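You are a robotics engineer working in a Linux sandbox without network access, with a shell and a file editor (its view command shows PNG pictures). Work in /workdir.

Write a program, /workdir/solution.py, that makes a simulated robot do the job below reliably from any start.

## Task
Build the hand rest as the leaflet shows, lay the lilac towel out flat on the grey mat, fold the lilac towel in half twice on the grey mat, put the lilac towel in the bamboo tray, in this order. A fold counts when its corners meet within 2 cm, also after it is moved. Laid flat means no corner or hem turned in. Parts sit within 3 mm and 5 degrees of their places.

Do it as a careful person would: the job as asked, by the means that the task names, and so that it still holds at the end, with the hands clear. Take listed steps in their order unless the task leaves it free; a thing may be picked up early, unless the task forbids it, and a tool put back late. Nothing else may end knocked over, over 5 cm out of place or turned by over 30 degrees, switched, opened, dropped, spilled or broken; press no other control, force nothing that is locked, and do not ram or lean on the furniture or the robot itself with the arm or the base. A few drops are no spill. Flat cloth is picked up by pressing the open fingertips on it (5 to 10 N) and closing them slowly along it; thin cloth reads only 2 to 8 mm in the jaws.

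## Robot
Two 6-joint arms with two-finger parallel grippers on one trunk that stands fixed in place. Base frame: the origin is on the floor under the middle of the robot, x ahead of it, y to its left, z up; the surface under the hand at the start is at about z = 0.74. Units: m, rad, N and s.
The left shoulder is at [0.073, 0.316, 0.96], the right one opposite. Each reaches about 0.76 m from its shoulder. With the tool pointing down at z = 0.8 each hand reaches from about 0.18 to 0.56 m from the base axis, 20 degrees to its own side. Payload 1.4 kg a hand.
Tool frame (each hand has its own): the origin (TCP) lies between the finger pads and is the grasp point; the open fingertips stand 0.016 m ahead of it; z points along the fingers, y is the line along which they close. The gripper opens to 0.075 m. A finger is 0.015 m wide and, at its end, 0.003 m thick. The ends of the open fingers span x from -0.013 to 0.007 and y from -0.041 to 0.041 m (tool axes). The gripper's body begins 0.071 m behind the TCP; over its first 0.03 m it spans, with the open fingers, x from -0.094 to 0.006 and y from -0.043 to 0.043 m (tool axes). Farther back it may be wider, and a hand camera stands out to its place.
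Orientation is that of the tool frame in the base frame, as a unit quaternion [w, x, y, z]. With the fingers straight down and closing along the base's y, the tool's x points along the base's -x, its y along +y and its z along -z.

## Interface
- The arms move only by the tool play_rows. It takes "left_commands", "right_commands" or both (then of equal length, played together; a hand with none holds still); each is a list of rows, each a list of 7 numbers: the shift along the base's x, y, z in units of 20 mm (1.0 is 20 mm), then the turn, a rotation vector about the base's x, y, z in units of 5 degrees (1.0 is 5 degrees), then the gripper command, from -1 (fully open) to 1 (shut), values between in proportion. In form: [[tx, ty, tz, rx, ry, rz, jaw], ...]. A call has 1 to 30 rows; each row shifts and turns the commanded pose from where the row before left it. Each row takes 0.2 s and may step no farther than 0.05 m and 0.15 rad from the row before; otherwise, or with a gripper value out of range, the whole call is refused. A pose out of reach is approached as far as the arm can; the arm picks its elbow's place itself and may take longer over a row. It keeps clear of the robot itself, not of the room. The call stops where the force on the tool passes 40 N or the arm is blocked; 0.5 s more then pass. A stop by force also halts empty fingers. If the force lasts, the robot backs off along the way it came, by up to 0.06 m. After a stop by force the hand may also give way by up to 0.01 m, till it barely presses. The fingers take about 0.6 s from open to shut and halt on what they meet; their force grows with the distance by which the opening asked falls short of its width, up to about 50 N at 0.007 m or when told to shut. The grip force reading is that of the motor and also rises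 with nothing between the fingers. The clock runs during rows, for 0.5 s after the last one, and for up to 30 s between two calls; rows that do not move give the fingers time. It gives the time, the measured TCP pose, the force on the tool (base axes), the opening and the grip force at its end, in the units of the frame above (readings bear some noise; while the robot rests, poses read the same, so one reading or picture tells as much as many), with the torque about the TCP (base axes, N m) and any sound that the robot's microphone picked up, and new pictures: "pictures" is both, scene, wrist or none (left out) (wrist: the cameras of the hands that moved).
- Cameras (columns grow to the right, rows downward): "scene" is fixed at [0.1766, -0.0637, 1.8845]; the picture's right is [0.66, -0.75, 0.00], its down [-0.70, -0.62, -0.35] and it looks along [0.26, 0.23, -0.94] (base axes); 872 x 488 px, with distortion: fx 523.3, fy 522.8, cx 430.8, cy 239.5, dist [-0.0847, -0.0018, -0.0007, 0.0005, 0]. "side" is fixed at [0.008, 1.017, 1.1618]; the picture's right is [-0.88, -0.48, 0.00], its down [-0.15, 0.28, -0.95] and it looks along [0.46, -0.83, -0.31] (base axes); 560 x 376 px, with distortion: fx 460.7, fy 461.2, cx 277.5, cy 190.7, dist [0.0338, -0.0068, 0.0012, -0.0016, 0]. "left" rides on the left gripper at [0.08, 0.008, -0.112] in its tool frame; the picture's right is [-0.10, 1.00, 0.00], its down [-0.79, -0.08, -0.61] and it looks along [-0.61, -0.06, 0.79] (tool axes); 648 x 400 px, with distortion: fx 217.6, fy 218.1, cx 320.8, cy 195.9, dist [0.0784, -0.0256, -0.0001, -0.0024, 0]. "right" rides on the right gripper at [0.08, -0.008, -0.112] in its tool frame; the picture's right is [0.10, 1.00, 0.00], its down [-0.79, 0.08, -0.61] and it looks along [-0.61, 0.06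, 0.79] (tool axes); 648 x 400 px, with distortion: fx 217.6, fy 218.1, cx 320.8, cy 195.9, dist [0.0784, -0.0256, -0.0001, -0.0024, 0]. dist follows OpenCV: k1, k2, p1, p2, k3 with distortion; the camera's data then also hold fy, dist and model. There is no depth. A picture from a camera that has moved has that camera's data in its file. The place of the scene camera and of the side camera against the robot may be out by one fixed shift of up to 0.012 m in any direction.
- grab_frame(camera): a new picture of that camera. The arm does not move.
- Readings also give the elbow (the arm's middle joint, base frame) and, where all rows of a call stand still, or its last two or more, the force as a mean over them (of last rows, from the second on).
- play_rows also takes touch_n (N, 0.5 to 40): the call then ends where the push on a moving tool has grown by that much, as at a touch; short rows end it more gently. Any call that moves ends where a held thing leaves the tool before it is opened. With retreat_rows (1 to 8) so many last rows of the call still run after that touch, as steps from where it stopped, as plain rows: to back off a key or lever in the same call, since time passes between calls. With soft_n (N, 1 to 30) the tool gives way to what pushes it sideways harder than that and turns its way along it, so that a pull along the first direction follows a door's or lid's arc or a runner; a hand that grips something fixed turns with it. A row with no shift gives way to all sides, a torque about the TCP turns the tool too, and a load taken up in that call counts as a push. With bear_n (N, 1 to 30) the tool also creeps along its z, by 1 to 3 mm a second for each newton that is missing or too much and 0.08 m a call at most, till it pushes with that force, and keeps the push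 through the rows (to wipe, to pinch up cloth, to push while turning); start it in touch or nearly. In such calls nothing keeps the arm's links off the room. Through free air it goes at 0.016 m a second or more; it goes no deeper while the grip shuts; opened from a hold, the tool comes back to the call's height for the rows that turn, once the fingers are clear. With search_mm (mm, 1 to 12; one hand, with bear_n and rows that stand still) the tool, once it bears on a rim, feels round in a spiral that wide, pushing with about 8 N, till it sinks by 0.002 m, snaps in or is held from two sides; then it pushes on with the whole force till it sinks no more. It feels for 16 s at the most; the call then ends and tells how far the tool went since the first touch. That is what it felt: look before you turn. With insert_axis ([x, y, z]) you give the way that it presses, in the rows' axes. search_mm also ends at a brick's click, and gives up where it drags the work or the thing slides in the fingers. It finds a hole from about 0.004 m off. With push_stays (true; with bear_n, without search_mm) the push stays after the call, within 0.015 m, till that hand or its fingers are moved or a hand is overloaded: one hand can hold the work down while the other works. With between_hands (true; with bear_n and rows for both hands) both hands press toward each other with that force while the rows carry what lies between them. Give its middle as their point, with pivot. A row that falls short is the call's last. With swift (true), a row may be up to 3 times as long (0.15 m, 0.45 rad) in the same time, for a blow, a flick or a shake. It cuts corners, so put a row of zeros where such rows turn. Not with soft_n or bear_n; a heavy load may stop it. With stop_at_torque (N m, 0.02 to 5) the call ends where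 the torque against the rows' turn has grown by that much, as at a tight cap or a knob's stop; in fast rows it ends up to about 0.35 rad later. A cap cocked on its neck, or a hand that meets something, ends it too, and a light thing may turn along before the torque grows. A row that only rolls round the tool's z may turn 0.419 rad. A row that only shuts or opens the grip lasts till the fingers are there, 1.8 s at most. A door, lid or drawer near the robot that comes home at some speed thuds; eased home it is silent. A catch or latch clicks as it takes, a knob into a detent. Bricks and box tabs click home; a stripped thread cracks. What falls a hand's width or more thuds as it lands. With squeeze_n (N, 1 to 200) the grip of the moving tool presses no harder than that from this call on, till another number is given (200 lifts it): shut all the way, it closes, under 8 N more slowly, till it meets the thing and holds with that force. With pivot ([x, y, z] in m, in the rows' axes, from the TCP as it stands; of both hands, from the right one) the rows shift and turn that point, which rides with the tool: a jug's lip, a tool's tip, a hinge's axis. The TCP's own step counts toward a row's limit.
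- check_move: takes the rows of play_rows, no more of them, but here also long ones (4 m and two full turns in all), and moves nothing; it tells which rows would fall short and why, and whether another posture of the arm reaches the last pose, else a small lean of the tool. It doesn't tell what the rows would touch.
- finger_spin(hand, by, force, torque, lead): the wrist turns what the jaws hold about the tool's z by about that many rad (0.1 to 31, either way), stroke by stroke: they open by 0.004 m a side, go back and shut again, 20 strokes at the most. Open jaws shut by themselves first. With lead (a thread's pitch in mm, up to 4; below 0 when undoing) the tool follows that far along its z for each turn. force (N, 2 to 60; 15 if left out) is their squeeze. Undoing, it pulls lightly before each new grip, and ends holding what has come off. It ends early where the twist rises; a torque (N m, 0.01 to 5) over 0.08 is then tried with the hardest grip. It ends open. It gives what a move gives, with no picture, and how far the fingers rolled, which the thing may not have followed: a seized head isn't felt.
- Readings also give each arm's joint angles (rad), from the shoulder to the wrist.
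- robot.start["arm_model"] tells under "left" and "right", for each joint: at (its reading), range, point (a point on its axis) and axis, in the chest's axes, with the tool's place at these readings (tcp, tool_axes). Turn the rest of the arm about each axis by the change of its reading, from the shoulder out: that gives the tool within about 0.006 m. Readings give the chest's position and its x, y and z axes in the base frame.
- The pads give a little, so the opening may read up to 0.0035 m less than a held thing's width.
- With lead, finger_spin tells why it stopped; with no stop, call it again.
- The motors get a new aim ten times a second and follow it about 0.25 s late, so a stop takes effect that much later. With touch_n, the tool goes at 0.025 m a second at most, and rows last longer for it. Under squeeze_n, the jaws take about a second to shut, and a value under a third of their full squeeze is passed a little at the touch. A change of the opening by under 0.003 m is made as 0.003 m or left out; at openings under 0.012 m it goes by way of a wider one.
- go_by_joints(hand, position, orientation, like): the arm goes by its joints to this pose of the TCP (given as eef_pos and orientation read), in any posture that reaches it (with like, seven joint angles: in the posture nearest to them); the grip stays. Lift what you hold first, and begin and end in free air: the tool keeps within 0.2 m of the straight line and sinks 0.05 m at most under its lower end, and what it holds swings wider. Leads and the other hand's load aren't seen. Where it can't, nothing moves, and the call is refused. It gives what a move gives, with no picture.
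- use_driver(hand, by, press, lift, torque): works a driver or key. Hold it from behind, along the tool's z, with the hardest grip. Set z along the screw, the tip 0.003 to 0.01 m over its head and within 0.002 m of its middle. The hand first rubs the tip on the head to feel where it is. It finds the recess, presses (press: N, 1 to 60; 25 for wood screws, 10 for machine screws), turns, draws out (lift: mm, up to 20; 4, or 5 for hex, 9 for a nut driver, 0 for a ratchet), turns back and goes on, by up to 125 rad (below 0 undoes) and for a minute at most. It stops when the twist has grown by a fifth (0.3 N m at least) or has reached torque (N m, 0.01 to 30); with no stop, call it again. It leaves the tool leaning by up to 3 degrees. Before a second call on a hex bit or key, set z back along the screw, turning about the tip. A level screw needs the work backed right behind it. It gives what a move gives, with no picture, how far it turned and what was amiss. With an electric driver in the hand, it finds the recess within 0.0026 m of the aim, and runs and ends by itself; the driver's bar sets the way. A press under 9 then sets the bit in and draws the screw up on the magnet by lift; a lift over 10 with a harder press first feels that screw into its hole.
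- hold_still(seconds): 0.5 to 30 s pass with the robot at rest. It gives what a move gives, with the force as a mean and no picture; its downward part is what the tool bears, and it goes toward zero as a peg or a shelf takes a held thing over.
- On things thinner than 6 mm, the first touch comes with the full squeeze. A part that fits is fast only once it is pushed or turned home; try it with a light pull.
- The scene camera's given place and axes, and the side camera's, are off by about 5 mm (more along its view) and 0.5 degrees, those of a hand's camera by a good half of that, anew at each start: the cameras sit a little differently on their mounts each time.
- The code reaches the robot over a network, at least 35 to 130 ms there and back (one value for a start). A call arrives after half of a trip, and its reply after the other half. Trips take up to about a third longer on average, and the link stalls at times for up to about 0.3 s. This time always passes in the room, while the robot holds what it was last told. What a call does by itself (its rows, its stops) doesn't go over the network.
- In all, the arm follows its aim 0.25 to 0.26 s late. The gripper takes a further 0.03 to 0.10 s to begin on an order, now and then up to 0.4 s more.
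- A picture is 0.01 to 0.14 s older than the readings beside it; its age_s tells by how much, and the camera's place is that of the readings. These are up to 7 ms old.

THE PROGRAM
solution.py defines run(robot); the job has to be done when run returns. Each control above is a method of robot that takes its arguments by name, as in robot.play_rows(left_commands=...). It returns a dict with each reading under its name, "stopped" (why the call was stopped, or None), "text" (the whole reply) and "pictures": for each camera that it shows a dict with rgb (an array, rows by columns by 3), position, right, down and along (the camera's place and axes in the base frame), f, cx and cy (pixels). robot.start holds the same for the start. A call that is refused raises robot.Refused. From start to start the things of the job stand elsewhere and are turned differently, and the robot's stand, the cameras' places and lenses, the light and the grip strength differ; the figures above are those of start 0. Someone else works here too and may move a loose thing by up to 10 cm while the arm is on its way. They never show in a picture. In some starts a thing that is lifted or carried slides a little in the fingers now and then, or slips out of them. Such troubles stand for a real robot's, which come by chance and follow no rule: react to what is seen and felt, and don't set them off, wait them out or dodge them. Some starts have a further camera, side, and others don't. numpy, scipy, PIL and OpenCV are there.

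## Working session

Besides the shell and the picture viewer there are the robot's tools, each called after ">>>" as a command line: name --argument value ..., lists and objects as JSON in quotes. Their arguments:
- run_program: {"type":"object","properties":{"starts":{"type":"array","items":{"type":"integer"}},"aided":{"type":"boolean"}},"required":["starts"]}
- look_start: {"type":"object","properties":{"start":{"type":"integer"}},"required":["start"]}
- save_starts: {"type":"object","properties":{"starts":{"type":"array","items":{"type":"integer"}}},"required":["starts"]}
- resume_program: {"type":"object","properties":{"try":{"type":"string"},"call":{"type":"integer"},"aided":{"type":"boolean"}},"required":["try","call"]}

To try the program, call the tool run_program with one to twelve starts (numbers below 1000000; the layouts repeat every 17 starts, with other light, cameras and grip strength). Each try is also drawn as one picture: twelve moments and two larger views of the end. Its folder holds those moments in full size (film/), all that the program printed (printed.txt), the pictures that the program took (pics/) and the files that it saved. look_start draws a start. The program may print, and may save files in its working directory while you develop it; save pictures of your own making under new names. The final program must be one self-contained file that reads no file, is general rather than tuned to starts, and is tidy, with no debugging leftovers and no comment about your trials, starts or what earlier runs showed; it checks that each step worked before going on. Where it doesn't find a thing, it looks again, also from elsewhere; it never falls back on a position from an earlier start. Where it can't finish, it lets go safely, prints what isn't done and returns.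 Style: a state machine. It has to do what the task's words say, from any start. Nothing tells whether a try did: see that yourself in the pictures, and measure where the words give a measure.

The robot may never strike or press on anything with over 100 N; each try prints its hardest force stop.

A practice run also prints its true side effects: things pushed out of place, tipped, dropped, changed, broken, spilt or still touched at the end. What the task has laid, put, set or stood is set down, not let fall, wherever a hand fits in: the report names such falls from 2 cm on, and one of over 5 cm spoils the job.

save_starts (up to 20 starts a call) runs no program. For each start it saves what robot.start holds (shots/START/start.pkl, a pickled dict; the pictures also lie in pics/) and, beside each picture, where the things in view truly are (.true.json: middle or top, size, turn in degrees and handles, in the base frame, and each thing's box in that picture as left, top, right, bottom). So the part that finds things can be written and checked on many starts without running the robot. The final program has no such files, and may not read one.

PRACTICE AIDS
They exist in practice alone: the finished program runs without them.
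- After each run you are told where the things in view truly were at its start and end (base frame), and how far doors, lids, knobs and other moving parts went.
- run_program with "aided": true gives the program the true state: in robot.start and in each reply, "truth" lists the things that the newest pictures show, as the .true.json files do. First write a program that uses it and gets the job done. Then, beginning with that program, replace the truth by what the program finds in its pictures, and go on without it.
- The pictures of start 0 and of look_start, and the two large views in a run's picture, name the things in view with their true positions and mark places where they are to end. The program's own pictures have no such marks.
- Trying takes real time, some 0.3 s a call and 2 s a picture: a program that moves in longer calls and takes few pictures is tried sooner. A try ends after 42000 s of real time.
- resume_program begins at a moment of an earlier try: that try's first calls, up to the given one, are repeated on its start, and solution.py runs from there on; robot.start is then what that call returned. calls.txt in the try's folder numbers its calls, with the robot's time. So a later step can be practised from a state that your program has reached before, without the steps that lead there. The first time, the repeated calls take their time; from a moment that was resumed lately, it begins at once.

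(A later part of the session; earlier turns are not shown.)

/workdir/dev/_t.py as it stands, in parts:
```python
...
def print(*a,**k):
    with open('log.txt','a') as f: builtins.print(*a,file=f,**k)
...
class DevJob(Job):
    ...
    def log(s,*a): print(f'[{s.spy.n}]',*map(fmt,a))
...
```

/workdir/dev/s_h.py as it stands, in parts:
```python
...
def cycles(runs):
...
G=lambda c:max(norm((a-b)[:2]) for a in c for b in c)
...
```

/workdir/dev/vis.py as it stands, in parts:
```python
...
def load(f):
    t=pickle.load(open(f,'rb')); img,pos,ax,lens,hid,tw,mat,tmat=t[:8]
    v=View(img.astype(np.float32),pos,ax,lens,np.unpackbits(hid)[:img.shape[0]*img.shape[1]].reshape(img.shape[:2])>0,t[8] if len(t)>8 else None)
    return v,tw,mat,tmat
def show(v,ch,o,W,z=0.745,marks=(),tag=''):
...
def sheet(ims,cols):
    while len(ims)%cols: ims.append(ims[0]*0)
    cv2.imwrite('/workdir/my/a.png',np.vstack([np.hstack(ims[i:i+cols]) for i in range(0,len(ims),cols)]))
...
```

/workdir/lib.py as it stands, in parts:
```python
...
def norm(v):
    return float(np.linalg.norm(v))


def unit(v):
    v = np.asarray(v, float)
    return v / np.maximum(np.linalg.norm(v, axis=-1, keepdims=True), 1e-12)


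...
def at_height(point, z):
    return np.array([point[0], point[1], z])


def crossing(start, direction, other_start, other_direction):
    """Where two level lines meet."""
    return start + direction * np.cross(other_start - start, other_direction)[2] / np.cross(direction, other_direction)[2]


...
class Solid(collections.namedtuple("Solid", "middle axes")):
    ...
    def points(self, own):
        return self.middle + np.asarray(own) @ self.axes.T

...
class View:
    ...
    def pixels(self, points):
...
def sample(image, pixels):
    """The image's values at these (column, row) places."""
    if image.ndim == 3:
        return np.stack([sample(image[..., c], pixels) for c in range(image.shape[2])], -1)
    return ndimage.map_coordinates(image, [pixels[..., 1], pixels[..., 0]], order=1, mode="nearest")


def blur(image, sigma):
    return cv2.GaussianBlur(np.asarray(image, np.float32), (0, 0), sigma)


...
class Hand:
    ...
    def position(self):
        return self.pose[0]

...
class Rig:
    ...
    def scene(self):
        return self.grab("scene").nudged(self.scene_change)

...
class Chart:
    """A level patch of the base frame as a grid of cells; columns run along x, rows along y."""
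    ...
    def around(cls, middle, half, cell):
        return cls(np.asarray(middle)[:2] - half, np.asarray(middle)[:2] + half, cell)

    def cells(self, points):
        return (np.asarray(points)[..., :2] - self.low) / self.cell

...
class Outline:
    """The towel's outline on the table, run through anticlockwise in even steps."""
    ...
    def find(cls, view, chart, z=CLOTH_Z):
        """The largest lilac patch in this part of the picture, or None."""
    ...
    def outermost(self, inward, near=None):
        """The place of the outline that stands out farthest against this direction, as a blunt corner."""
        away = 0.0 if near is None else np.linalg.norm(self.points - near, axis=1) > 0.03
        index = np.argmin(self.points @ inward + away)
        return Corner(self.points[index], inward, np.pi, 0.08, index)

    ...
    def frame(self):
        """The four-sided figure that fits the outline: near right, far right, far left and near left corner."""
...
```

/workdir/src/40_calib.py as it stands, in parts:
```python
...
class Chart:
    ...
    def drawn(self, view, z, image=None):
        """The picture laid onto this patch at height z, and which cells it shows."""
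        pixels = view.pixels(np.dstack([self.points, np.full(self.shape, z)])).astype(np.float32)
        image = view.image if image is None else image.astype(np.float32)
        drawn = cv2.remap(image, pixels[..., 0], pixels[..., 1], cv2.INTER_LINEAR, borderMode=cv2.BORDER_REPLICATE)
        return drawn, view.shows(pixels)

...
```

```bash
cd /workdir && python3 - <<'E'
import sys; sys.path.insert(0,'dev')
from s_h import *
import lib; lib.LOG=lambda *a:None
R=[r for r in cycles(['079']) if 'p' in r and 'pdown' in r and 'sfolded' in r]
ims=[]
for r in R[:20]:
    f=glob.glob(f"{r['d']}/s{r['ppic']:03d}_*scene.pkl")[0]; v,tw,mat,tmat=load(f)
    c=r['p']/1000; ch=Chart.around(c.mean(0)+[0.06,-0.06,0],0.115,0.001)
    im=show(v,ch,None,240,0.755,tag=f"{r['name']} G{G(r['p']):.0f}"); k=240/max(ch.shape)
    for j,p in enumerate(c):
        p=v.position+(p-v.position)*(0.755-v.position[2])/(p[2]-v.position[2])
        cv2.circle(im,tuple(int(round(x)) for x in ((np.array(ch.shape)-0.5-ch.cells(p)[::-1])*k-0.5)),2,[(0,255,0),(0,255,255),(255,255,0),(0,0,255)][j],1)
    ims.append(im)
sheet(ims,5)
E
```

```text
(no output)
```

View /workdir/my/a.png

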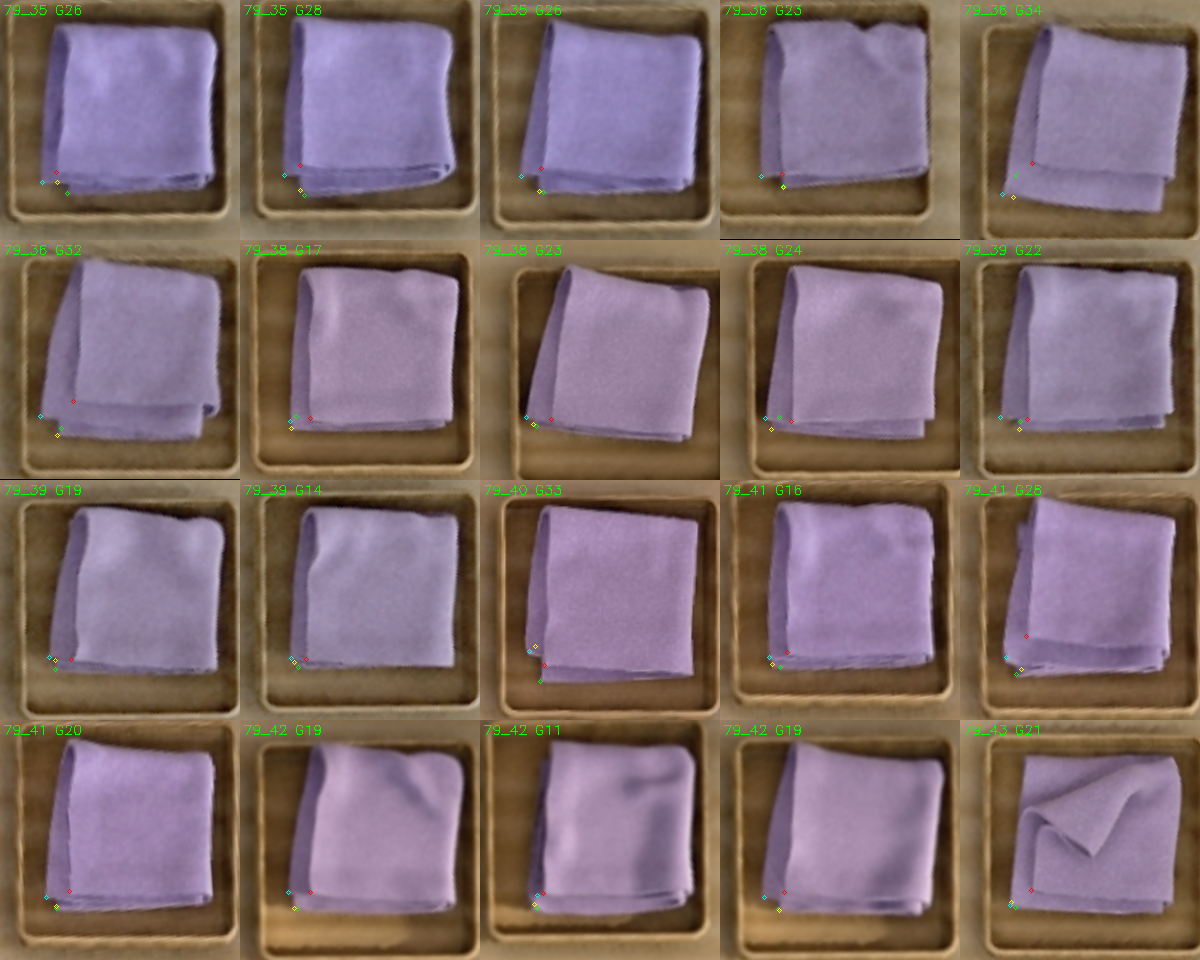

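```bash
cd /workdir && cat > dev/t_l.py <<'E'
from s_h import *
import lib; lib.LOG=lambda *a:None
def scene(r,k): return load(glob.glob(f"{r['d']}/s{r[k+'pic']:03d}_*scene.pkl")[0])[0]
def tile(v,c,centre,half,W,z,tag,more=()):
    ch=Chart.around(centre,half,0.001); im=show(v,ch,None,W,z,tag=tag); k=W/max(ch.shape)
    P=lambda p:tuple(int(round(x)) for x in ((np.array(ch.shape)-0.5-ch.cells(p)[::-1])*k-0.5))
    for j,p in enumerate(c):
        p=v.position+(p-v.position)*(z-v.position[2])/(p[2]-v.position[2]); cv2.circle(im,P(p),2,[(0,255,0),(0,255,255),(255,255,0),(0,0,255)][j],1)
    for p in more: cv2.drawMarker(im,P(p),(255,255,255),cv2.MARKER_CROSS,7)
    return im
if __name__=='__main__':
    R=[r for r in cycles(sys.argv[1:2]) if 'f' in r and 'ffolded' in r]; ims=[]
    for r in R[:24]:
        v=scene(r,'f'); c=r['f']/1000
        ims+=[tile(v,c,c[0]+[0.025,-0.025,0],0.055,150,0.75,r['name']),tile(v,c,c[3]+[0.025,0.025,0],0.055,150,0.75,'')]
    sheet(ims,8)
E
python3 dev/t_l.py 079
```

```text
(no output)
```

View /workdir/my/a.png

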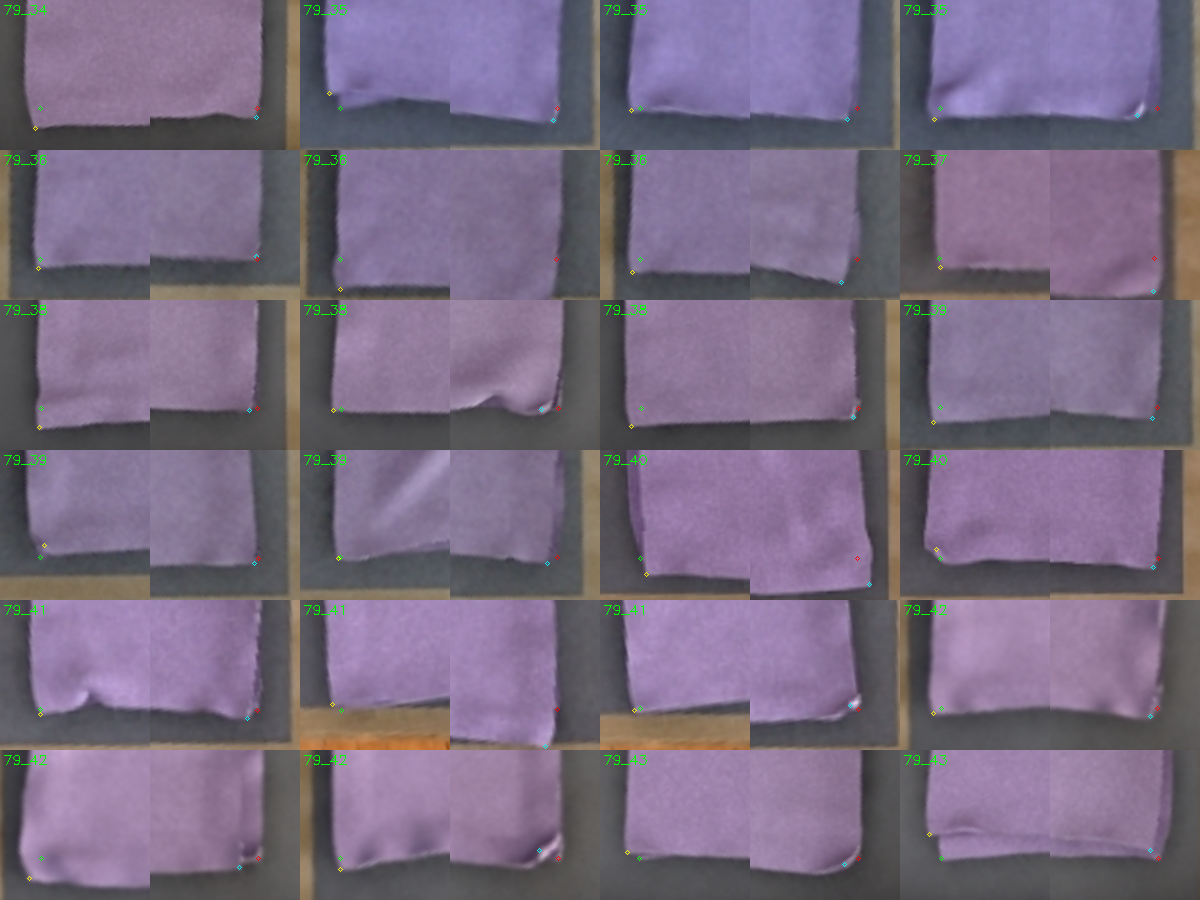

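```bash
cd /workdir && cat > dev/t_m.py <<'E'
from t_l import *
R=[r for r in cycles(sys.argv[1:]) if 'f' in r and 'ffolded' in r]; A=[]
for r in R:
    fs=sorted(glob.glob(f"{r['d']}/s*survey_towel_scene.pkl")); k=fs.index(glob.glob(f"{r['d']}/s{r['fpic']:03d}_*scene.pkl")[0])
    v0,_,mat,_=load(fs[k-1]); v1=load(fs[k])[0]; ch=Chart(mat[:2]+[-0.32,-0.65],mat[:2]+[0.42,0.35],0.002)
    o0,o1=Outline.find(v0,ch),Outline.find(v1,ch,0.749); f0,f1=o0.frame(),o1.frame(); c=r['f']; row=[]
    for near,far,e in((3,2,(c[1]-c[0])[0]),(0,1,(c[2]-c[3])[0])):
        sg=1 if near==3 else -1
        def ext(o,y):
            p=o.points[np.abs(o.points[:,1]-(y-sg*0.025))<0.012]; m=p[:,0].mean(); return np.median(p[p[:,0]<m,0]),np.median(p[p[:,0]>m,0])
        a,b=ext(o0,f0[near,1]),ext(o1,f0[near,1])
        row.append([e,1000*(b[0]-a[0]),1000*(2*b[1]-a[0]-a[1]),1000*(f1[near,0]-f0[near,0]),1000*(2*f1[far,0]-f0[near,0]-f0[far,0]),1000*(2*(b[1]-a[0])-0.292)])
    A+=row; print(r['name'],*[np.round(x).astype(int) for x in row])
A=np.array(A)
for k in range(1,6): d=A[:,k]-A[:,0]; m=A[:,0]<0; print(k,d.mean().round(1),d.std().round(1),'overhanging',d[m].mean().round(1),d[m].std().round(1))
E
python3 dev/t_m.py 079
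```

```text
79_34 [-15 -15 -30 -24 -37 -24] [ -7  -3 -15  -9 -19  -5]
79_35 [ 11  -4 -10  -6 -11 -12] [ -9  -6 -13  -6 -12  -4]
79_35 [ -2  -1  -9  -4 -16  -3] [ -8  -5  -9  -9 -10   1]
79_35 [ -8  -2 -14  -2 -17  -4] [ -6  -7 -12 -11 -14  -6]
79_36 [ -8  -2  -8  -4 -11  -2] [ 0  0  0 -1 -2  7]
79_36 [-23 -18 -24 -15 -26 -18] [-34 -32 -38 -39 -40 -31]
79_36 [-11  -7 -11  -8 -10  -4] [-17 -20 -30 -21 -39 -28]
79_37 [ -7  -8 -16 -11 -20  -9] [-24 -25 -30 -33 -37 -24]
79_38 [-14 -12 -22 -12 -31 -15] [-2 -1 -6 -3 -5  3]
79_38 [ -2  -6  -9  -8  -6 -12] [ -2  -4 -19  -2 -19 -11]
79_38 [-14 -12 -23 -21 -33 -14] [ -7 -11 -17 -13 -18 -18]
79_39 [ -9  -9 -20 -17 -28 -13] [ -7  -6 -13  -5 -19  -4]
79_39 [12 -3 -7 -3 -7 -9] [  -3 -184 -150   -2    1 -365]
79_39 [ 1  1 -8  2 -7  0] [ -3  -1  -8  -2 -12  -1]
79_40 [-12 -14 -36 -20 -40 -28] [-19 -20 -32 -28 -34 -24]
79_40 [  6  -4 -17 -11 -28 -12] [ -7  -5 -13  -8 -14  -3]
79_41 [ -5  -2 -13  -5 -13  -6] [ -8  -5  -9  -6 -12   0]
79_41 [ 2 -3 -9  4  4 -6] [ -27 -198 -164  -25  -45 -373]
79_41 [ -3  -2 -12  -3 -10  -4] [  -1 -166 -133   -8  -13 -332]
79_42 [ -4  -4 -14  -7 -23  -9] [ -6  -3 -12  -3 -13   0]
79_42 [-15 -13 -25 -16 -30 -18] [ -7  -6 -28  -6 -27 -24]
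79_42 [ -8  -2 -10   1 -12   0] [  5  -7 -11 -13 -14  -5]
79_43 [ 4 -1 -4 -3 -2 -1] [ -5 -12 -26 -22 -41 -23]
79_43 [17  0  6  0  0  4] [ 6 -1  2  0  3  1]
79_43 [  0  -3  -9   0 -12 -11] [ 1 -5 -6 -3 -8 -4]
79_44 [ 1 -2 -8 -2 -8 -9] [  2  -2 -11  -1  -6  -7]
79_44 [ 1 -2 -7  0 -4 -7] [  9  -5  -9  -2  -3 -14]
79_44 [ 3  0 -5 -4 -4 -2] [-10  -7 -23 -17 -30 -19]
79_45 [ -7  -6 -14 -10 -19  -8] [ -7  -7 -11 -10 -14  -1]
79_45 [ -3  -2  -7  -9 -16  -3] [ -5  -4  -5  -6 -10   5]
79_45 [-17 -18 -34 -21 -40 -27] [  3   0 -10   3  -8  -1]
1 -9.7 37.1 overhanging -10.8 43.8
2 -15.4 28.4 overhanging -17.0 33.4
3 -3.6 6.1 overhanging -2.2 5.1
4 -11.6 8.0 overhanging -11.8 7.9
5 -20.3 74.0 overhanging -24.8 87.4
```

```bash
cd /workdir && sed -n 1,137p src/20_camera.py | grep -n "def \|^class " ; sed -n 1,43p src/40_calib.py; python3 - <<'E'
import sys; sys.path.insert(0,'/workdir/dev')
from t_l import *
R=[r for r in cycles(['079']) if 'p' in r and 'pdown' in r and 'sfolded' in r]
print(np.array([r['p'][:,2] for r in R]).mean(0),np.array([r['p'][:,2] for r in R]).std(0),np.array([r['s'][:,2] for r in R]).mean(0),np.array([r['s'][:,2] for r in R]).std(0))
ims=[]
for r in R[::2][:12]:
    v=scene(r,'p'); c=r['p']/1000; ch=Chart.around(c.mean(0)+[0.04,-0.04,0],0.075,0.001)
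    L=ndimage.gaussian_filter(ch.drawn(v,0.766,np.log(v.image[...,2]+5))[0],1.0)
    gx,gy=np.gradient(L,axis=1),-np.gradient(L,axis=0)
    im=np.dstack([gx,0*gx,gy]).clip(0,0.04)/0.04*255
    ims.append(cv2.resize(im.astype(np.uint8).transpose(1,0,2)[::-1,::-1].copy(),(200,200)))
sheet(ims,6)
E
```

```text
5:class View:
8:    def __init__(self, image, position, axes, lens, hidden=None, grey=None):
13:    def of(cls, picture):
20:    def standing(self, position, axes):
23:    def nudged(self, change):
27:    def pixels(self, points):
38:    def rays(self, pixels):
43:    def on_level(self, pixels, z):
47:    def shows(self, pixels, border=2):
55:def sample(image, pixels):
62:def blur(image, sigma):
66:def disc(radius):
71:def grown(mask, radius):
77:def largest(mask):
83:def outline_in(view, points, outward, along):
92:def steepest_rise(signal, pixels, normals, reach):
104:def fit_outlines(outlines, guess, spread, reaches, least_rise):
121:        def misses(x):
130:def robust_step(misses, start, scale, pull):
# ---------------------------------------------------------------------------------------------
# Calibration on the mat
# ---------------------------------------------------------------------------------------------

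# Where a hand looks at the mat from: offset from its middle (for the left hand), yaw and tilt.
MAT_VIEWS = [(-0.08, 0.10, 0.24, 0.0, -0.3), (-0.08, -0.05, 0.12, -0.9, 0.0), (-0.12, 0.0, 0.20, -1.4, -0.2),
             (0.05, 0.12, 0.12, 0.0, 0.1), (0.05, 0.0, 0.14, 0.3, 0.45), (-0.05, 0.05, 0.12, 1.0, 0.0),
             (0.0, 0.15, 0.20, 1.4, -0.1), (-0.05, 0.15, 0.11, -0.4, -0.3), (-0.05, 0.36, 0.16, -1.6, 0.0),
             (-0.1, 0.42, 0.20, -1.9, -0.1)]
SCENE_SPREAD = np.array([0.008, 0.008, 0.015, 0.009, 0.009, 0.009])


class Chart:
    """A level patch of the base frame as a grid of cells; columns run along x, rows along y."""

    def __init__(self, low, high, cell):
        self.low, self.cell = np.array(low[:2], float), cell
        columns, rows = np.ceil((np.array(high[:2]) - self.low) / cell).astype(int)
        self.shape = rows, columns
        self.points = self.low + cell * np.stack(np.meshgrid(np.arange(columns), np.arange(rows)), -1)

    @classmethod
    def around(cls, middle, half, cell):
        return cls(np.asarray(middle)[:2] - half, np.asarray(middle)[:2] + half, cell)

    def cells(self, points):
        return (np.asarray(points)[..., :2] - self.low) / self.cell

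    def place(self, cells):
        return self.low + self.cell * np.asarray(cells, float)

    def under(self, points):
        """The cells within the convex hull of the points."""
        hull = cv2.convexHull(self.cells(points).round().astype(np.int32))
        return cv2.fillConvexPoly(np.zeros(self.shape, np.uint8), hull, 1) > 0

    def drawn(self, view, z, image=None):
        """The picture laid onto this patch at height z, and which cells it shows."""
        pixels = view.pixels(np.dstack([self.points, np.full(self.shape, z)])).astype(np.float32)
        image = view.image if image is None else image.astype(np.float32)
        drawn = cv2.remap(image, pixels[..., 0], pixels[..., 1], cv2.INTER_LINEAR, borderMode=cv2.BORDER_REPLICATE)
        return drawn, view.shows(pixels)

[748.407 753.778 757.222 767.148] [0.733 2.643 4.613 2.305] [744.593 750.074 753.296 764.556] [1.097 2.693 4.92  2.615]
```

View /workdir/my/a.png

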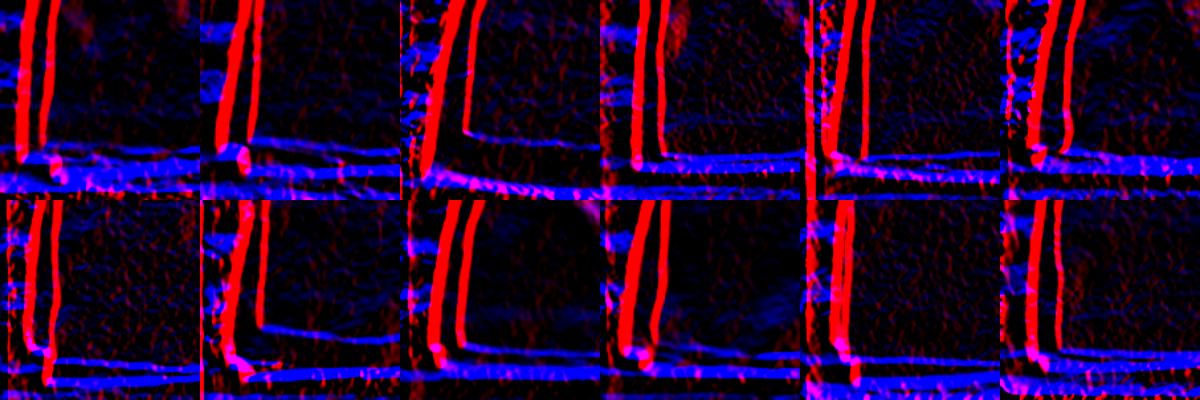

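```bash
cd /workdir && cat > dev/t_n.py <<'E'
from t_l import *
def innermost_step(view, blue, corner, along, inward, z, least):
    """The innermost line along which the cloth gets brighter inward: a point and its direction."""
    runs, depths, slopes = np.arange(0.004, 0.056, 0.002), np.arange(-0.012, 0.04, 0.001), np.linspace(-0.3, 0.3, 21)
    offsets = depths[:, None, None] + slopes[:, None] * runs
    points = at_height(corner, z) + runs[:, None] * along + offsets[..., None] * inward
    rise = sample(blue, view.pixels(points + 0.0015 * inward)) - sample(blue, view.pixels(points - 0.0015 * inward))
    scores = np.clip(rise, -2 * least, 4 * least).mean(2)
    best = scores.max(1)
    peaks = np.flatnonzero((best == ndimage.maximum_filter1d(best, 5)) & (best > least))
    if not len(peaks): return None
    k = peaks[-1]
    return at_height(corner, z) + depths[k] * inward, unit(along + slopes[scores[k].argmax()] * inward), best[k]
def top_corner(view, o, z):
    blue = np.log(blur(view.image[..., 2], 0.5) + 5); nr, fr, fl, nl = o.frame()
    ahead, right = unit(fl - nl), unit(nr - nl); c = nl + 0.01 * (ahead + right)
    for _ in range(3):
        left = innermost_step(view, blue, c, ahead, right, z, 0.05); near = innermost_step(view, blue, c, right, ahead, z, 0.02)
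        if not left or not near: return None,0,0
        c = crossing(*left[:2], *near[:2])
    return c,left[2],near[2]
if __name__=='__main__':
    key=sys.argv[1]; z=0.768 if key=='p' else 0.765
    R=[r for r in cycles(sys.argv[2:]) if key in r and ('pdown' in r or key=='s') and 'sfolded' in r]; A=[]; ims=[]
    for r in R:
        v=scene(r,key); c=r[key]/1000; o=Outline.find(v,Chart.around(c.mean(0)+[0.07,-0.07,0],0.14,0.001),z-0.012)
        t,a,b=top_corner(v,o,z)
        if t is None: print(r['name'],'none'); continue
        nr, fr, fl, nl = o.frame(); ahead, right = unit(fl - nl), unit(nr - nl)
        tips=[o.outermost(np.cos(q)*ahead+np.sin(q)*right).tip for q in np.radians([25,45,65])]
        Gv=1000*G([t]+tips)
        side=lambda p,d,e: np.ptp((o.points[np.abs((o.points-p)@e-0.03)<0.015]-p)@d)
        W=1000*max((o.points[np.abs((o.points-t)@ahead-0.025)<0.012]-t)@right); D=1000*max((o.points[np.abs((o.points-t)@right-0.025)<0.012]-t)@ahead)
        Wo=1000*side(t,right,ahead); Do=1000*side(t,ahead,right)
        A.append([G(r[key]),Gv,W,D,Wo,Do,*(1000*(t-c[3])[:2]),*(r[key]-r[key][3])[:3,:2].ravel()])
        print(r['name'],'%.2f %.2f'%(a,b),np.round(A[-1]).astype(int)); ims.append(tile(v,c,c.mean(0)+[0.01,-0.01,0],0.04,150,z,r['name'],[t]+[v.position+(p-v.position)*(z-v.position[2])/(p[2]-v.position[2]) for p in tips]))
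    sheet(ims,8); A=np.array(A); np.save('my/A.npy',A); print(A[:,6:8].mean(0),A[:,6:8].std(0),(A[:,0]-A[:,1]).mean(),(A[:,0]-A[:,1]).std())
E
python3 dev/t_n.py p 079
```

```text
79_35 0.20 0.02 [ 26  28 147 121 158 159  22  -1 -16 -15  -6  -4  -5   9]
79_35 0.20 0.08 [ 28  29 146 144 157 165  -2  -2 -23 -11 -20  -5  -6  11]
79_35 0.20 0.08 [ 26  25 145 140 160 155   2  -2 -17  -8 -18  -3  -2  13]
79_36 0.18 0.08 [ 23  25 142 152 156 158   0   0  -4  -7  -7  -5   4  15]
79_36 0.19 0.03 [ 34  42 135 122 154 162  13  -3  -4   9 -25  12 -24  24]
79_36 0.19 0.08 [ 32  28 142 139 166 164   1   0 -19   6 -28  12 -12  30]
79_38 0.20 0.03 [ 17  35 137 122 153 156  29  -1   9   9  -3  15   1  17]
79_38 0.20 0.02 [ 23  27 133 129 155 151  20  -3  -1  11  -1  15   6  22]
79_38 0.20 0.02 [ 24  39 134 120 154 157  33  -3   9   8  -3  16   5  23]
79_39 0.20 0.03 [ 22  38 137 118 156 156  32  -2   0   1  -8   4   3  22]
79_39 none
79_39 0.20 0.02 [ 14  39 142 113 152 152  35  -1  -6   1  -2   8   2  12]
79_40 0.20 0.02 [ 33  47 138 118 156 165  35  -3 -11   0  21   6  13  15]
79_41 0.20 0.03 [ 16  36 138 119 154 155  30  -2  -5   4  -5  12  -1  16]
79_41 0.20 0.08 [ 28  29 135 136 152 162   1  -2 -27   6 -26   3 -19  19]
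79_41 0.18 0.08 [ 20  20 135 152 153 157  -4  -1  -8   9  -9  10   0  20]
79_42 0.20 0.02 [ 19  31 137 125 154 156  22  -2 -10   8 -11  12   3  19]
79_42 0.20 0.02 [ 11  32 141 128 151 162  21  -3  -9   1  -9   7   0   4]
79_42 0.20 0.07 [ 19  21 140 143 158 154   1   0 -11   2 -14   2   0  15]
79_43 0.20 0.08 [ 21  18 134 133 151 144  -1  -1 -11  12  -7  17 -11  18]
79_43 0.20 0.08 [ 31  35 147 156 152 170   1   0 -13 -11  15   1  13   6]
79_43 none
79_44 0.16 0.03 [ 17  27 136 126 153 152  23   0  -2   8  -2  11   1  17]
79_44 0.20 0.08 [ 26  28 142 156 159 159   2   0  -1  -4   0  -2  12  19]
79_45 0.12 0.08 [ 20  17 139 147 157 153   1   1  -1   6  -4  12   2  20]
79_45 0.11 0.02 [ 21  50 137 115 153 164  33  -7 -17   5 -15   9   0  18]
79_45 0.12 0.02 [ 26  31 136 122 153 154  33   3  20  16   5  20   7  21]
[15.307 -1.437] [14.35   1.722] -7.935653836614395 9.312732789680853
```

```bash
cd /workdir && sed -i 's/z, 0.02)$/z, 0.04)/; s/right, z, 0.05)/right, z, 0.04)/' dev/t_n.py && python3 dev/t_n.py p 079
```

```text
79_35 0.16 0.08 [ 26   8 151 141 159 159   1   2 -16 -15  -6  -4  -5   9]
79_35 0.16 0.12 [ 28  29 145 144 157 165  -2  -3 -23 -11 -20  -5  -6  11]
79_35 0.16 0.11 [ 26  25 145 142 160 155   0  -1 -17  -8 -18  -3  -2  13]
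79_36 0.16 0.16 [ 23  25 141 153 156 157  -1  -1  -4  -7  -7  -5   4  15]
79_36 0.16 0.08 [ 34  30 135 136 155 162   0  -1  -4   9 -25  12 -24  24]
79_36 0.16 0.09 [ 32  27 141 140 166 164   0  -1 -19   6 -28  12 -12  30]
79_38 0.16 0.16 [ 17  15 138 150 154 156   1  -1   9   9  -3  15   1  17]
79_38 0.15 0.15 [ 23  24 133 149 156 151   0  -1  -1  11  -1  15   6  22]
79_38 0.16 0.14 [ 24  28 133 155 159 157  -2  -3   9   8  -3  16   5  23]
79_39 0.15 0.16 [ 22  24 136 157 160 155  -8   0   0   1  -8   4   3  22]
79_39 0.16 0.16 [ 19  17 134 150 156 158   1  -7  -7   9   0  12   3  19]
79_39 0.16 0.16 [ 14  10 141 148 152 152   0  -1  -6   1  -2   8   2  12]
79_40 0.16 0.16 [ 33  34 144 155 158 166  -1   2 -11   0  21   6  13  15]
79_41 0.16 0.10 [ 16  11 141 149 155 155   0   0  -5   4  -5  12  -1  16]
79_41 0.16 0.13 [ 28  28 135 137 152 162   0  -1 -27   6 -26   3 -19  19]
79_41 0.16 0.13 [ 20  19 135 150 153 157  -2  -1  -8   9  -9  10   0  20]
79_42 0.16 0.12 [ 19  17 137 148 156 156  -1  -1 -10   8 -11  12   3  19]
79_42 0.16 0.10 [ 11  12 141 150 154 162  -1  -4  -9   1  -9   7   0   4]
79_42 0.16 0.08 [ 19  21 139 143 158 154   0  -1 -11   2 -14   2   0  15]
79_43 0.16 0.10 [ 21  19 133 132 151 144   0  -2 -11  12  -7  17 -11  18]
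79_43 0.16 0.16 [ 31  35 147 158 152 170  -2  -1 -13 -11  15   1  13   6]
79_43 0.16 0.16 [ 14  14 143 149 158 149   0  -1   0   3   2   6   0  14]
79_44 0.15 0.15 [ 17  16 137 150 153 152  -1   0  -2   8  -2  11   1  17]
79_44 0.16 0.16 [ 26  28 141 158 159 159   0  -1  -1  -4   0  -2  12  19]
79_45 0.10 0.16 [ 20  21 138 155 157 153  -8   1  -1   6  -4  12   2  20]
79_45 0.13 0.14 [ 21  23 138 148 155 164  -1  -2 -17   5 -15   9   0  18]
79_45 0.11 0.16 [ 26  19 134 153 154 154   2   0  20  16   5  20   7  21]
[-0.858 -1.136] [2.178 1.685] 1.1296320254559955 4.3516953984377835
```

View /workdir/my/a.png

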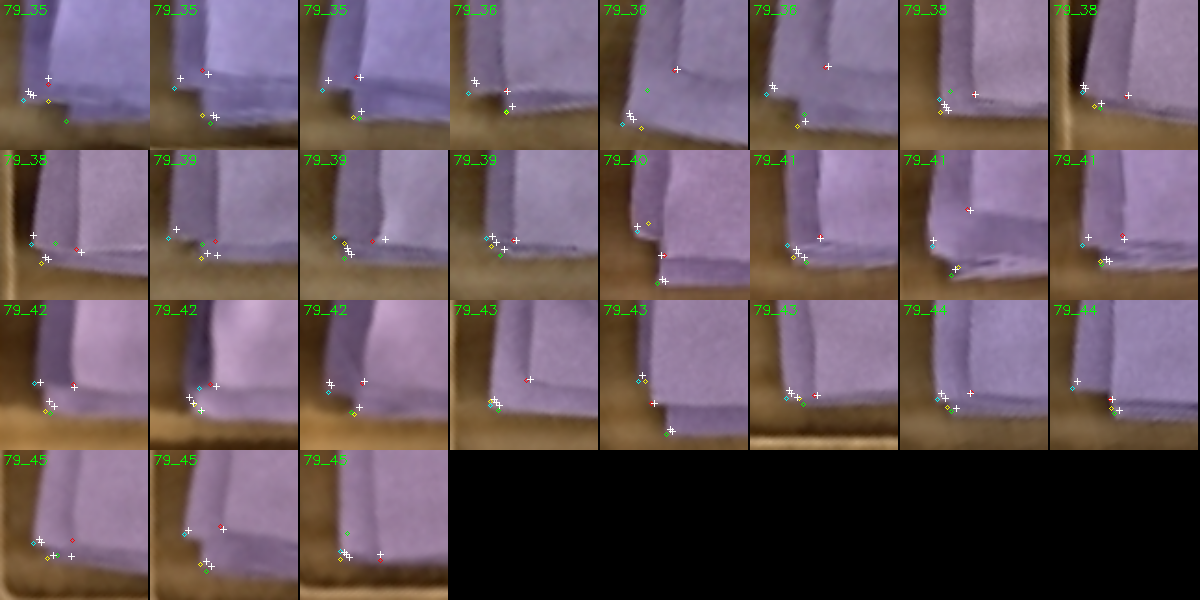

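```bash
cd /workdir && for s in 34 40 42 44; do awk '/^== /{st=$2} st=="second_fold" && /pinched s/{printf "%s %s%s%s %s | ", $4,$5,$6,$7,$8}' runs/079_start$s/log.txt; echo; done; for s in 35 37; do awk '/^== /{st=$2} st=="put_away" && /(pinched s|look|touch|bear)/{print}' runs/079_start$s/log.txt | head -12; done;  python3 - <<'E'
import sys; sys.path.insert(0,'/workdir/dev')
from t_l import *
R=[r for r in cycles(['079']) if 's' in r and 'sfolded' in r]; ims=[]
for r in R[:18]:
    v=scene(r,'s'); c=r['s']/1000; ims.append(tile(v,c,c.mean(0)+[0.07,-0.07,0],0.11,200,0.76,f"{r['name']} {r['v']['near2']} {r.get('ppinchedw')}"))
sheet(ims,6)
E
```

```text
l p=(300-66771) w=0.0 | l p=(299-73772) w=0.0 | l p=(302-64769) w=0.0 | l p=(297-70771) w=0.0 | l p=(299-74772) w=0.0 | l p=(299-72774) w=0.0 | l p=(298-69772) w=0.0 | 
r p=(312-89759) w=2.6 | r p=(314-94760) w=2.9 | r p=(308-88761) w=3.4 | r p=(308-90761) w=3.2 | r p=(310-100759) w=3.1 | r p=(311-104761) w=2.9 | r p=(370-88761) w=4.1 | 
r p=(337-155760) w=4.2 | r p=(311-168760) w=2.3 | r p=(313-161758) w=3.2 | r p=(312-157760) w=3.9 | r p=(358-153760) w=4.2 | 
r p=(348-157761) w=3.9 | r p=(323-160761) w=4.5 | r p=(287-152762) w=3.4 | r p=(285-149763) w=3.1 | r p=(284-157763) w=3.4 | r p=(282-156764) w=2.8 | r p=(281-158763) w=3.1 | 
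[329] look right (498 66 745) (3 12 0) 0.08
[331] touch (495 75 754)
[332] bear (496 77 752)
[336] pinched s64 r p=(484 90 758) w=6.4
[506] look right (508 62 745) (10 12 -0) 0.463
[508] touch (505 69 754)
[509] bear (506 71 752)
[513] pinched s109 r p=(495 86 760) w=2.6
[520] look right (511 63 745) (9 11 -0) 0.57
[522] touch (507 68 754)
[523] bear (507 68 752)
[527] pinched s112 r p=(495 82 758) w=2.9
[303] look right (495 88 745) (5 15 -0) 0.662
[305] touch (489 94 753)
[306] bear (489 95 751)
[310] pinched s56 r p=(477 109 758) w=0.0
[317] look right (492 89 745) (5 15 -0) 0.656
[319] touch (487 93 754)
[320] bear (487 96 752)
[324] pinched s59 r p=(477 110 758) w=2.6
[331] look right (490 89 745) (7 15 -0) 0.536
[333] touch (484 94 753)
[334] bear (484 95 752)
[338] pinched s62 r p=(474 110 758) w=2.1
```

View /workdir/my/a.png

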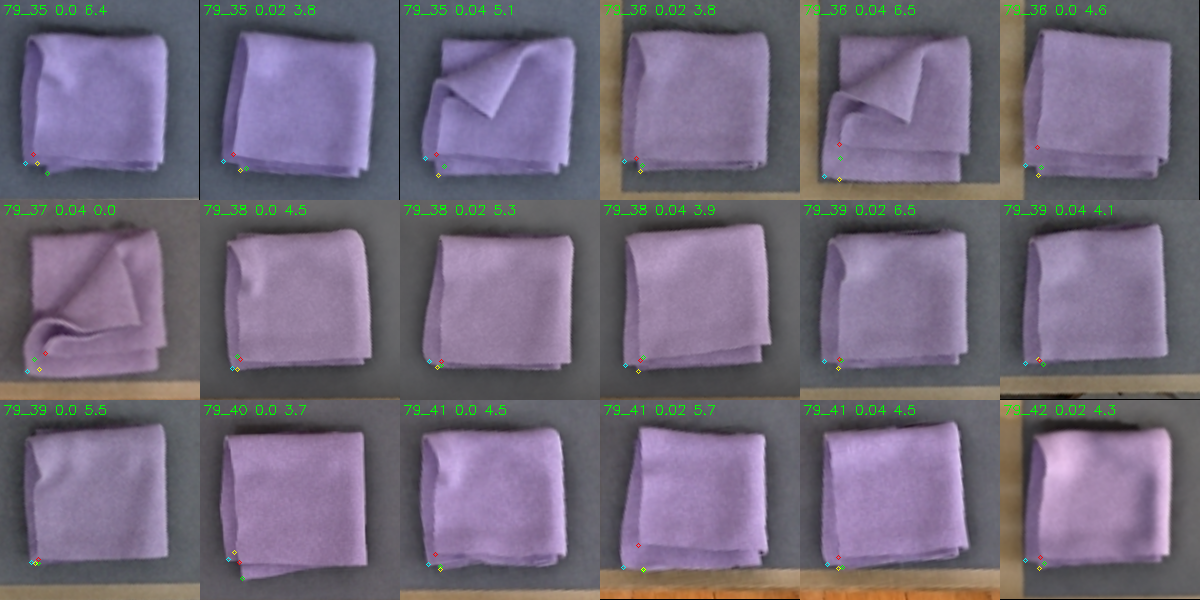

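```bash
cd /workdir && python3 - <<'E'
import sys; sys.path.insert(0,'/workdir/dev')
from t_l import *
A=[]
for r in cycles(['079']):
    c=r['flat']; d=lambda a,b:norm((c[a]-c[b])[:2]); A.append([d(0,1),d(1,2),d(2,3),d(3,0),d(0,2),d(1,3),c[:,2].max(),c[[0,3],0].min()-1000*load(glob.glob(r['d']+'/s001*pkl')[0])[2][0]+200])
A=np.array(A); print(A.min(0).round(),np.percentile(A,10,axis=0).round(),np.median(A,0).round(),A.max(0).round(),sep='\n')
E
awk '/^== /{st=$2} st=="second_fold"{print}' runs/079_start34/log.txt | head -9 | cut -c1-150; grep -n "touch_n" -A3 runs/079_start34/texts.txt | tail -5 | cut -c1-400; for s in 36 37 44; do grep -B6 "the foot is not in the hand" runs/079_start$s/log.txt | cut -c1-220 | grep -v "^     T" ; done
```

```text
[283. 291. 287. 279. 402. 403. 747.  -2.]
[287. 295. 290. 282. 407. 405. 749.  19.]
[292. 296. 295. 286. 413. 412. 752.  29.]
[298. 298. 298. 297. 422. 424. 760.  52.]
== second_fold call 246 t=342.0 real=666
[248] edge left (335 216 745) (1 -2 0) (-28 -1000 0)
[250] edge left (339 -80 745) (1 -0 0) (9 1000 0)
   !! 252 ["left hand out of reach, approached as far as the arm can: row 1 (row 1: the arm would meet the robot's body; short by 0.033 m and 0.0 rad)
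[252] touch (298 -73 764)
   !! 253 ["left hand out of reach, approached as far as the arm can: row 2 (row 2: the arm would meet the robot's body; short by 0.0 m and 0.0 rad)"]
[253] bear (297 -72 763)
   !! 254 ["left hand out of reach, approached as far as the arm can: row 3 (row 3: the arm would meet the robot's body; short by 0.0 m and 0.0 rad)"]
[255] shut (295 -69 761)
--
5469:--- 348 play_rows {'left_commands': 1, 'touch_n': 4}
5470-time: 480.3
5471-left_eef_pos: [0.2815, -0.0532, 0.7794]
5472-left_orientation: [0.117, -0.017, 0.99, 0.081]
[47] foot <375.9 221.0 750.2 | -0.1 0.0 83.5> plan(from <372.8 219.7 749.0 | -0.0 -0.0 83.6> to <431.4 376.7 749.0 | 0.0 0.0 53.6> lift 0.004 cost 0.00 w 0.051)
[51] took s2 l p=(378 255 752) w=52.8
   !stop 53 stopped in row 8 (left hand): the held thing left the tool; the commanded pose is now the measured one
[55] trouble s2
place foot: the foot is not in the hand
[68] foot <644.9 435.2 748.8 | 0.3 0.2 78.3> plan(from <643.5 435.0 749.0 | -0.0 -0.0 78.6> to <456.3 472.8 749.0 | 0.0 0.0 168.6> lift 0.004 cost 0.20 w 0.051)
[75] took s5 l p=(641 401 758) w=46.5
   !stop 77 stopped in row 11 (left hand): the held thing left the tool; the commanded pose is now the measured one
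[79] trouble s5
place foot: the foot is not in the hand
[57] carried s3 l p=(452 234 758) w=52.1
   !stop 58 stopped in row 1 (left hand): the held thing left the tool; the commanded pose is now the measured one
[61] trouble s3
place foot: the foot is not in the hand
```

```bash
cd /workdir && for d in runs/079_start*; do awk -v d=${d##*t} '/^== /{st=$2} /!!/{s=$0; sub(/.*row [0-9]+: /,"",s); print d,st,substr(s,1,75)} /!stop/{print d,st,substr($0,10,90)}' $d/log.txt; done | sed 's/short by 0.0\([0-9]*\) m.*/ \1/' | awk '{$1=$1};1' | uniq -c | cut -c1-130 | head -60
```

```text
      1 34 pull_towel the arm would meet the robot's body; 09
      1 34 pull_towel the arm is stretched; 08
      1 34 spread_towel the arm would meet the robot's body; 1
      1 34 second_fold the arm would meet the robot's body; 33
      2 34 second_fold the arm would meet the robot's body;
      1 34 second_fold the arm would meet the robot's body; 36
      1 34 second_fold the arm would meet the robot's body;
      1 34 second_fold the arm would meet the robot's body; 02
      1 34 second_fold the arm would meet the robot's body; 3
      1 34 second_fold the arm would meet the robot's body; 01
      1 34 second_fold the arm would meet the robot's body; 35
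      1 34 second_fold the arm would meet the robot's body;
      1 34 second_fold the arm would meet the robot's body; 01
      1 34 second_fold the arm would meet the robot's body; 33
      1 34 second_fold the arm would meet the robot's body;
      1 34 second_fold the arm would meet the robot's body; 02
      1 34 second_fold the arm would meet the robot's body; 35
      1 34 second_fold the arm would meet the robot's body;
      1 34 second_fold the arm would meet the robot's body; 01
      1 34 second_fold the arm would meet the robot's body; 33
      1 34 second_fold the arm would meet the robot's body;
      1 34 second_fold the arm would meet the robot's body; 01
      1 35 pull_towel the arm is stretched; 1
      1 35 spread_towel 227 stopped in row 10 (right hand): the held thing left the tool; the commanded pose is no
      1 35 second_fold the arm can't take that pose from this posture; 1
      1 35 unfold_towel the arm is stretched; 05
      1 35 spread_towel 386 stopped in row 10 (right hand): the held thing left the tool; the commanded pose is no
      1 35 spread_towel the arm is stretched; 1
      1 35 second_fold 493 stopped in row 10 (right hand): the held thing left the tool; the commanded pose is no
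      1 35 unfold_towel 557 stopped in row 10 (right hand): the held thing left the tool; the commanded pose is no
      1 35 unfold_towel the arm is stretched; 06
      1 35 spread_towel the arm can't take that pose from this posture; 19
      1 35 spread_towel 591 stopped in row 10 (right hand): the held thing left the tool; the commanded pose is no
      1 35 second_fold 744 stopped in row 10 (right hand): the held thing left the tool; the commanded pose is no
      1 35 second_fold the arm can't take that pose from this posture; 19
      1 36 place_foot 53 stopped in row 8 (left hand): the held thing left the tool; the commanded pose is now t
      1 36 pull_towel the arm is stretched; 14
      1 36 second_fold the arm can't take that pose from this posture; 1
      1 36 unfold_towel the arm is stretched; 12
      1 36 spread_towel 321 stopped in row 10 (right hand): the held thing left the tool; the commanded pose is no
      1 36 second_fold the arm can't take that pose from this posture; 1
      1 36 put_away 414 stopped in row 10 (right hand): the held thing left the tool; the commanded pose is no
      1 36 unfold_towel 433 stopped in row 10 (right hand): the held thing left the tool; the commanded pose is no
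      1 36 unfold_towel the arm is stretched; 06
      1 36 spread_towel 454 stopped in row 10 (left hand): the held thing left the tool; the commanded pose is now
      1 36 second_fold the arm can't take that pose from this posture; 09
      1 36 put_away 552 stopped in row 10 (right hand): the held thing left the tool; the commanded pose is no
      1 36 put_away 566 stopped in row 10 (right hand): the held thing left the tool; the commanded pose is no
      1 37 place_foot 77 stopped in row 11 (left hand): the held thing left the tool; the commanded pose is now
      1 37 pull_towel the arm is stretched; 12
      1 38 pull_towel the arm would meet the robot's body; 1
      1 38 pull_towel the arm is stretched; 1
      1 38 spread_towel the arm would meet the robot's body; 15
      1 38 survey_towel the arm would meet the robot's body; 14
      1 38 second_fold 264 stopped in row 10 (right hand): the held thing left the tool; the commanded pose is no
      1 38 second_fold joint 4 at its end (1 is at the shoulder); 11
      1 38 unfold_towel the arm is stretched; 09
      1 38 spread_towel 321 stopped in row 10 (left hand): the held thing left the tool; the commanded pose is now
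      1 38 spread_towel the arm would meet the robot's body; 13
      1 38 spread_towel 335 stopped in row 2 (left hand): the arm was blocked (arm near the robot's body); the com
```

```bash
cd /workdir && for d in runs/079_start*; do awk -v d=${d##*t} '/^== /{st=$2; if(st=="second_fold") printf "\n%s ",d} st=="second_fold"&&/!!/{printf "!!%s ",$2} st=="second_fold"&&/ (off|edge) /{printf "%s%s%s ",$1,$2,($2=="off"?$3" "$4" "$5:"")}' $d/log.txt; done | grep off | grep '!!' | cut -c1-140; grep -h "second_fold\|off" runs/079_start3[56]/log.txt | grep -A1 "== second" | grep off | head -3; grep -n "can't take that pose" -B12 runs/079_start36/texts.txt | grep -- "---\|eef_pos\|orient\|can't" | head -8 | cut -c1-330
```

```text
35 [310]edge [312]edge [321]off(3 0 -0) !!324 
35 [738]edge [740]edge [749]off(2 0 1) !!752 
36 [245]edge [247]edge [256]off(1 0 -0) !!259 
36 [392]edge [394]edge [403]off(1 -1 3) !!406 
36 [530]edge [532]edge [541]off(1 -3 -1) !!544 
38 [258]edge [260]edge [269]off(-1 -3 1) !!272 
38 [366]edge [368]edge [377]off(-0 -2 1) !!380 
39 [258]edge [260]edge [269]off(0 -1 0) !!272 
39 [412]edge [414]edge [423]off(1 -0 0) !!426 
39 [562]edge [564]edge [573]off(0 1 2) !!576 
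40 [504]edge [506]edge [515]off(1 -1 1) !!518 
41 [269]edge [271]edge [280]off(0 2 -1) !!283 
41 [421]edge [423]edge [432]off(1 -2 -0) !!435 
42 [254]edge [256]edge [265]off(1 -0 1) !!268 
42 [601]edge [603]edge [612]off(-0 1 -1) !!615 
43 [252]edge [254]edge [263]off(-0 -1 -0) !!266 
44 [284]edge [286]edge [295]off(0 -2 -0) !!298 
45 [273]edge [275]edge [284]off(-2 -2 -2) !!287 
45 [619]edge [621]edge [630]off(1 -2 -1) !!633 
[321] off (3 0 -0)
[498] off (0 1 -0)
[749] off (2 0 1)
4013-right_eef_pos: [0.389, 0.1296, 0.8219]
4014-right_orientation: [0.047, 0.002, 0.996, 0.078]
4021:right hand out of reach, approached as far as the arm can: row 3 (row 3: the arm can't take that pose from this posture; short by 0.01 m and 0.0 rad)
6313-right_eef_pos: [0.35, 0.1236, 0.8202]
6314-right_orientation: [0.004, -0.003, 0.999, 0.032]
6321:right hand out of reach, approached as far as the arm can: row 3 (row 3: the arm can't take that pose from this posture; short by 0.01 m and 0.0 rad)
8483-right_eef_pos: [0.4167, 0.1352, 0.8425]
8484-right_orientation: [0.087, -0.001, 0.989, 0.116]
```

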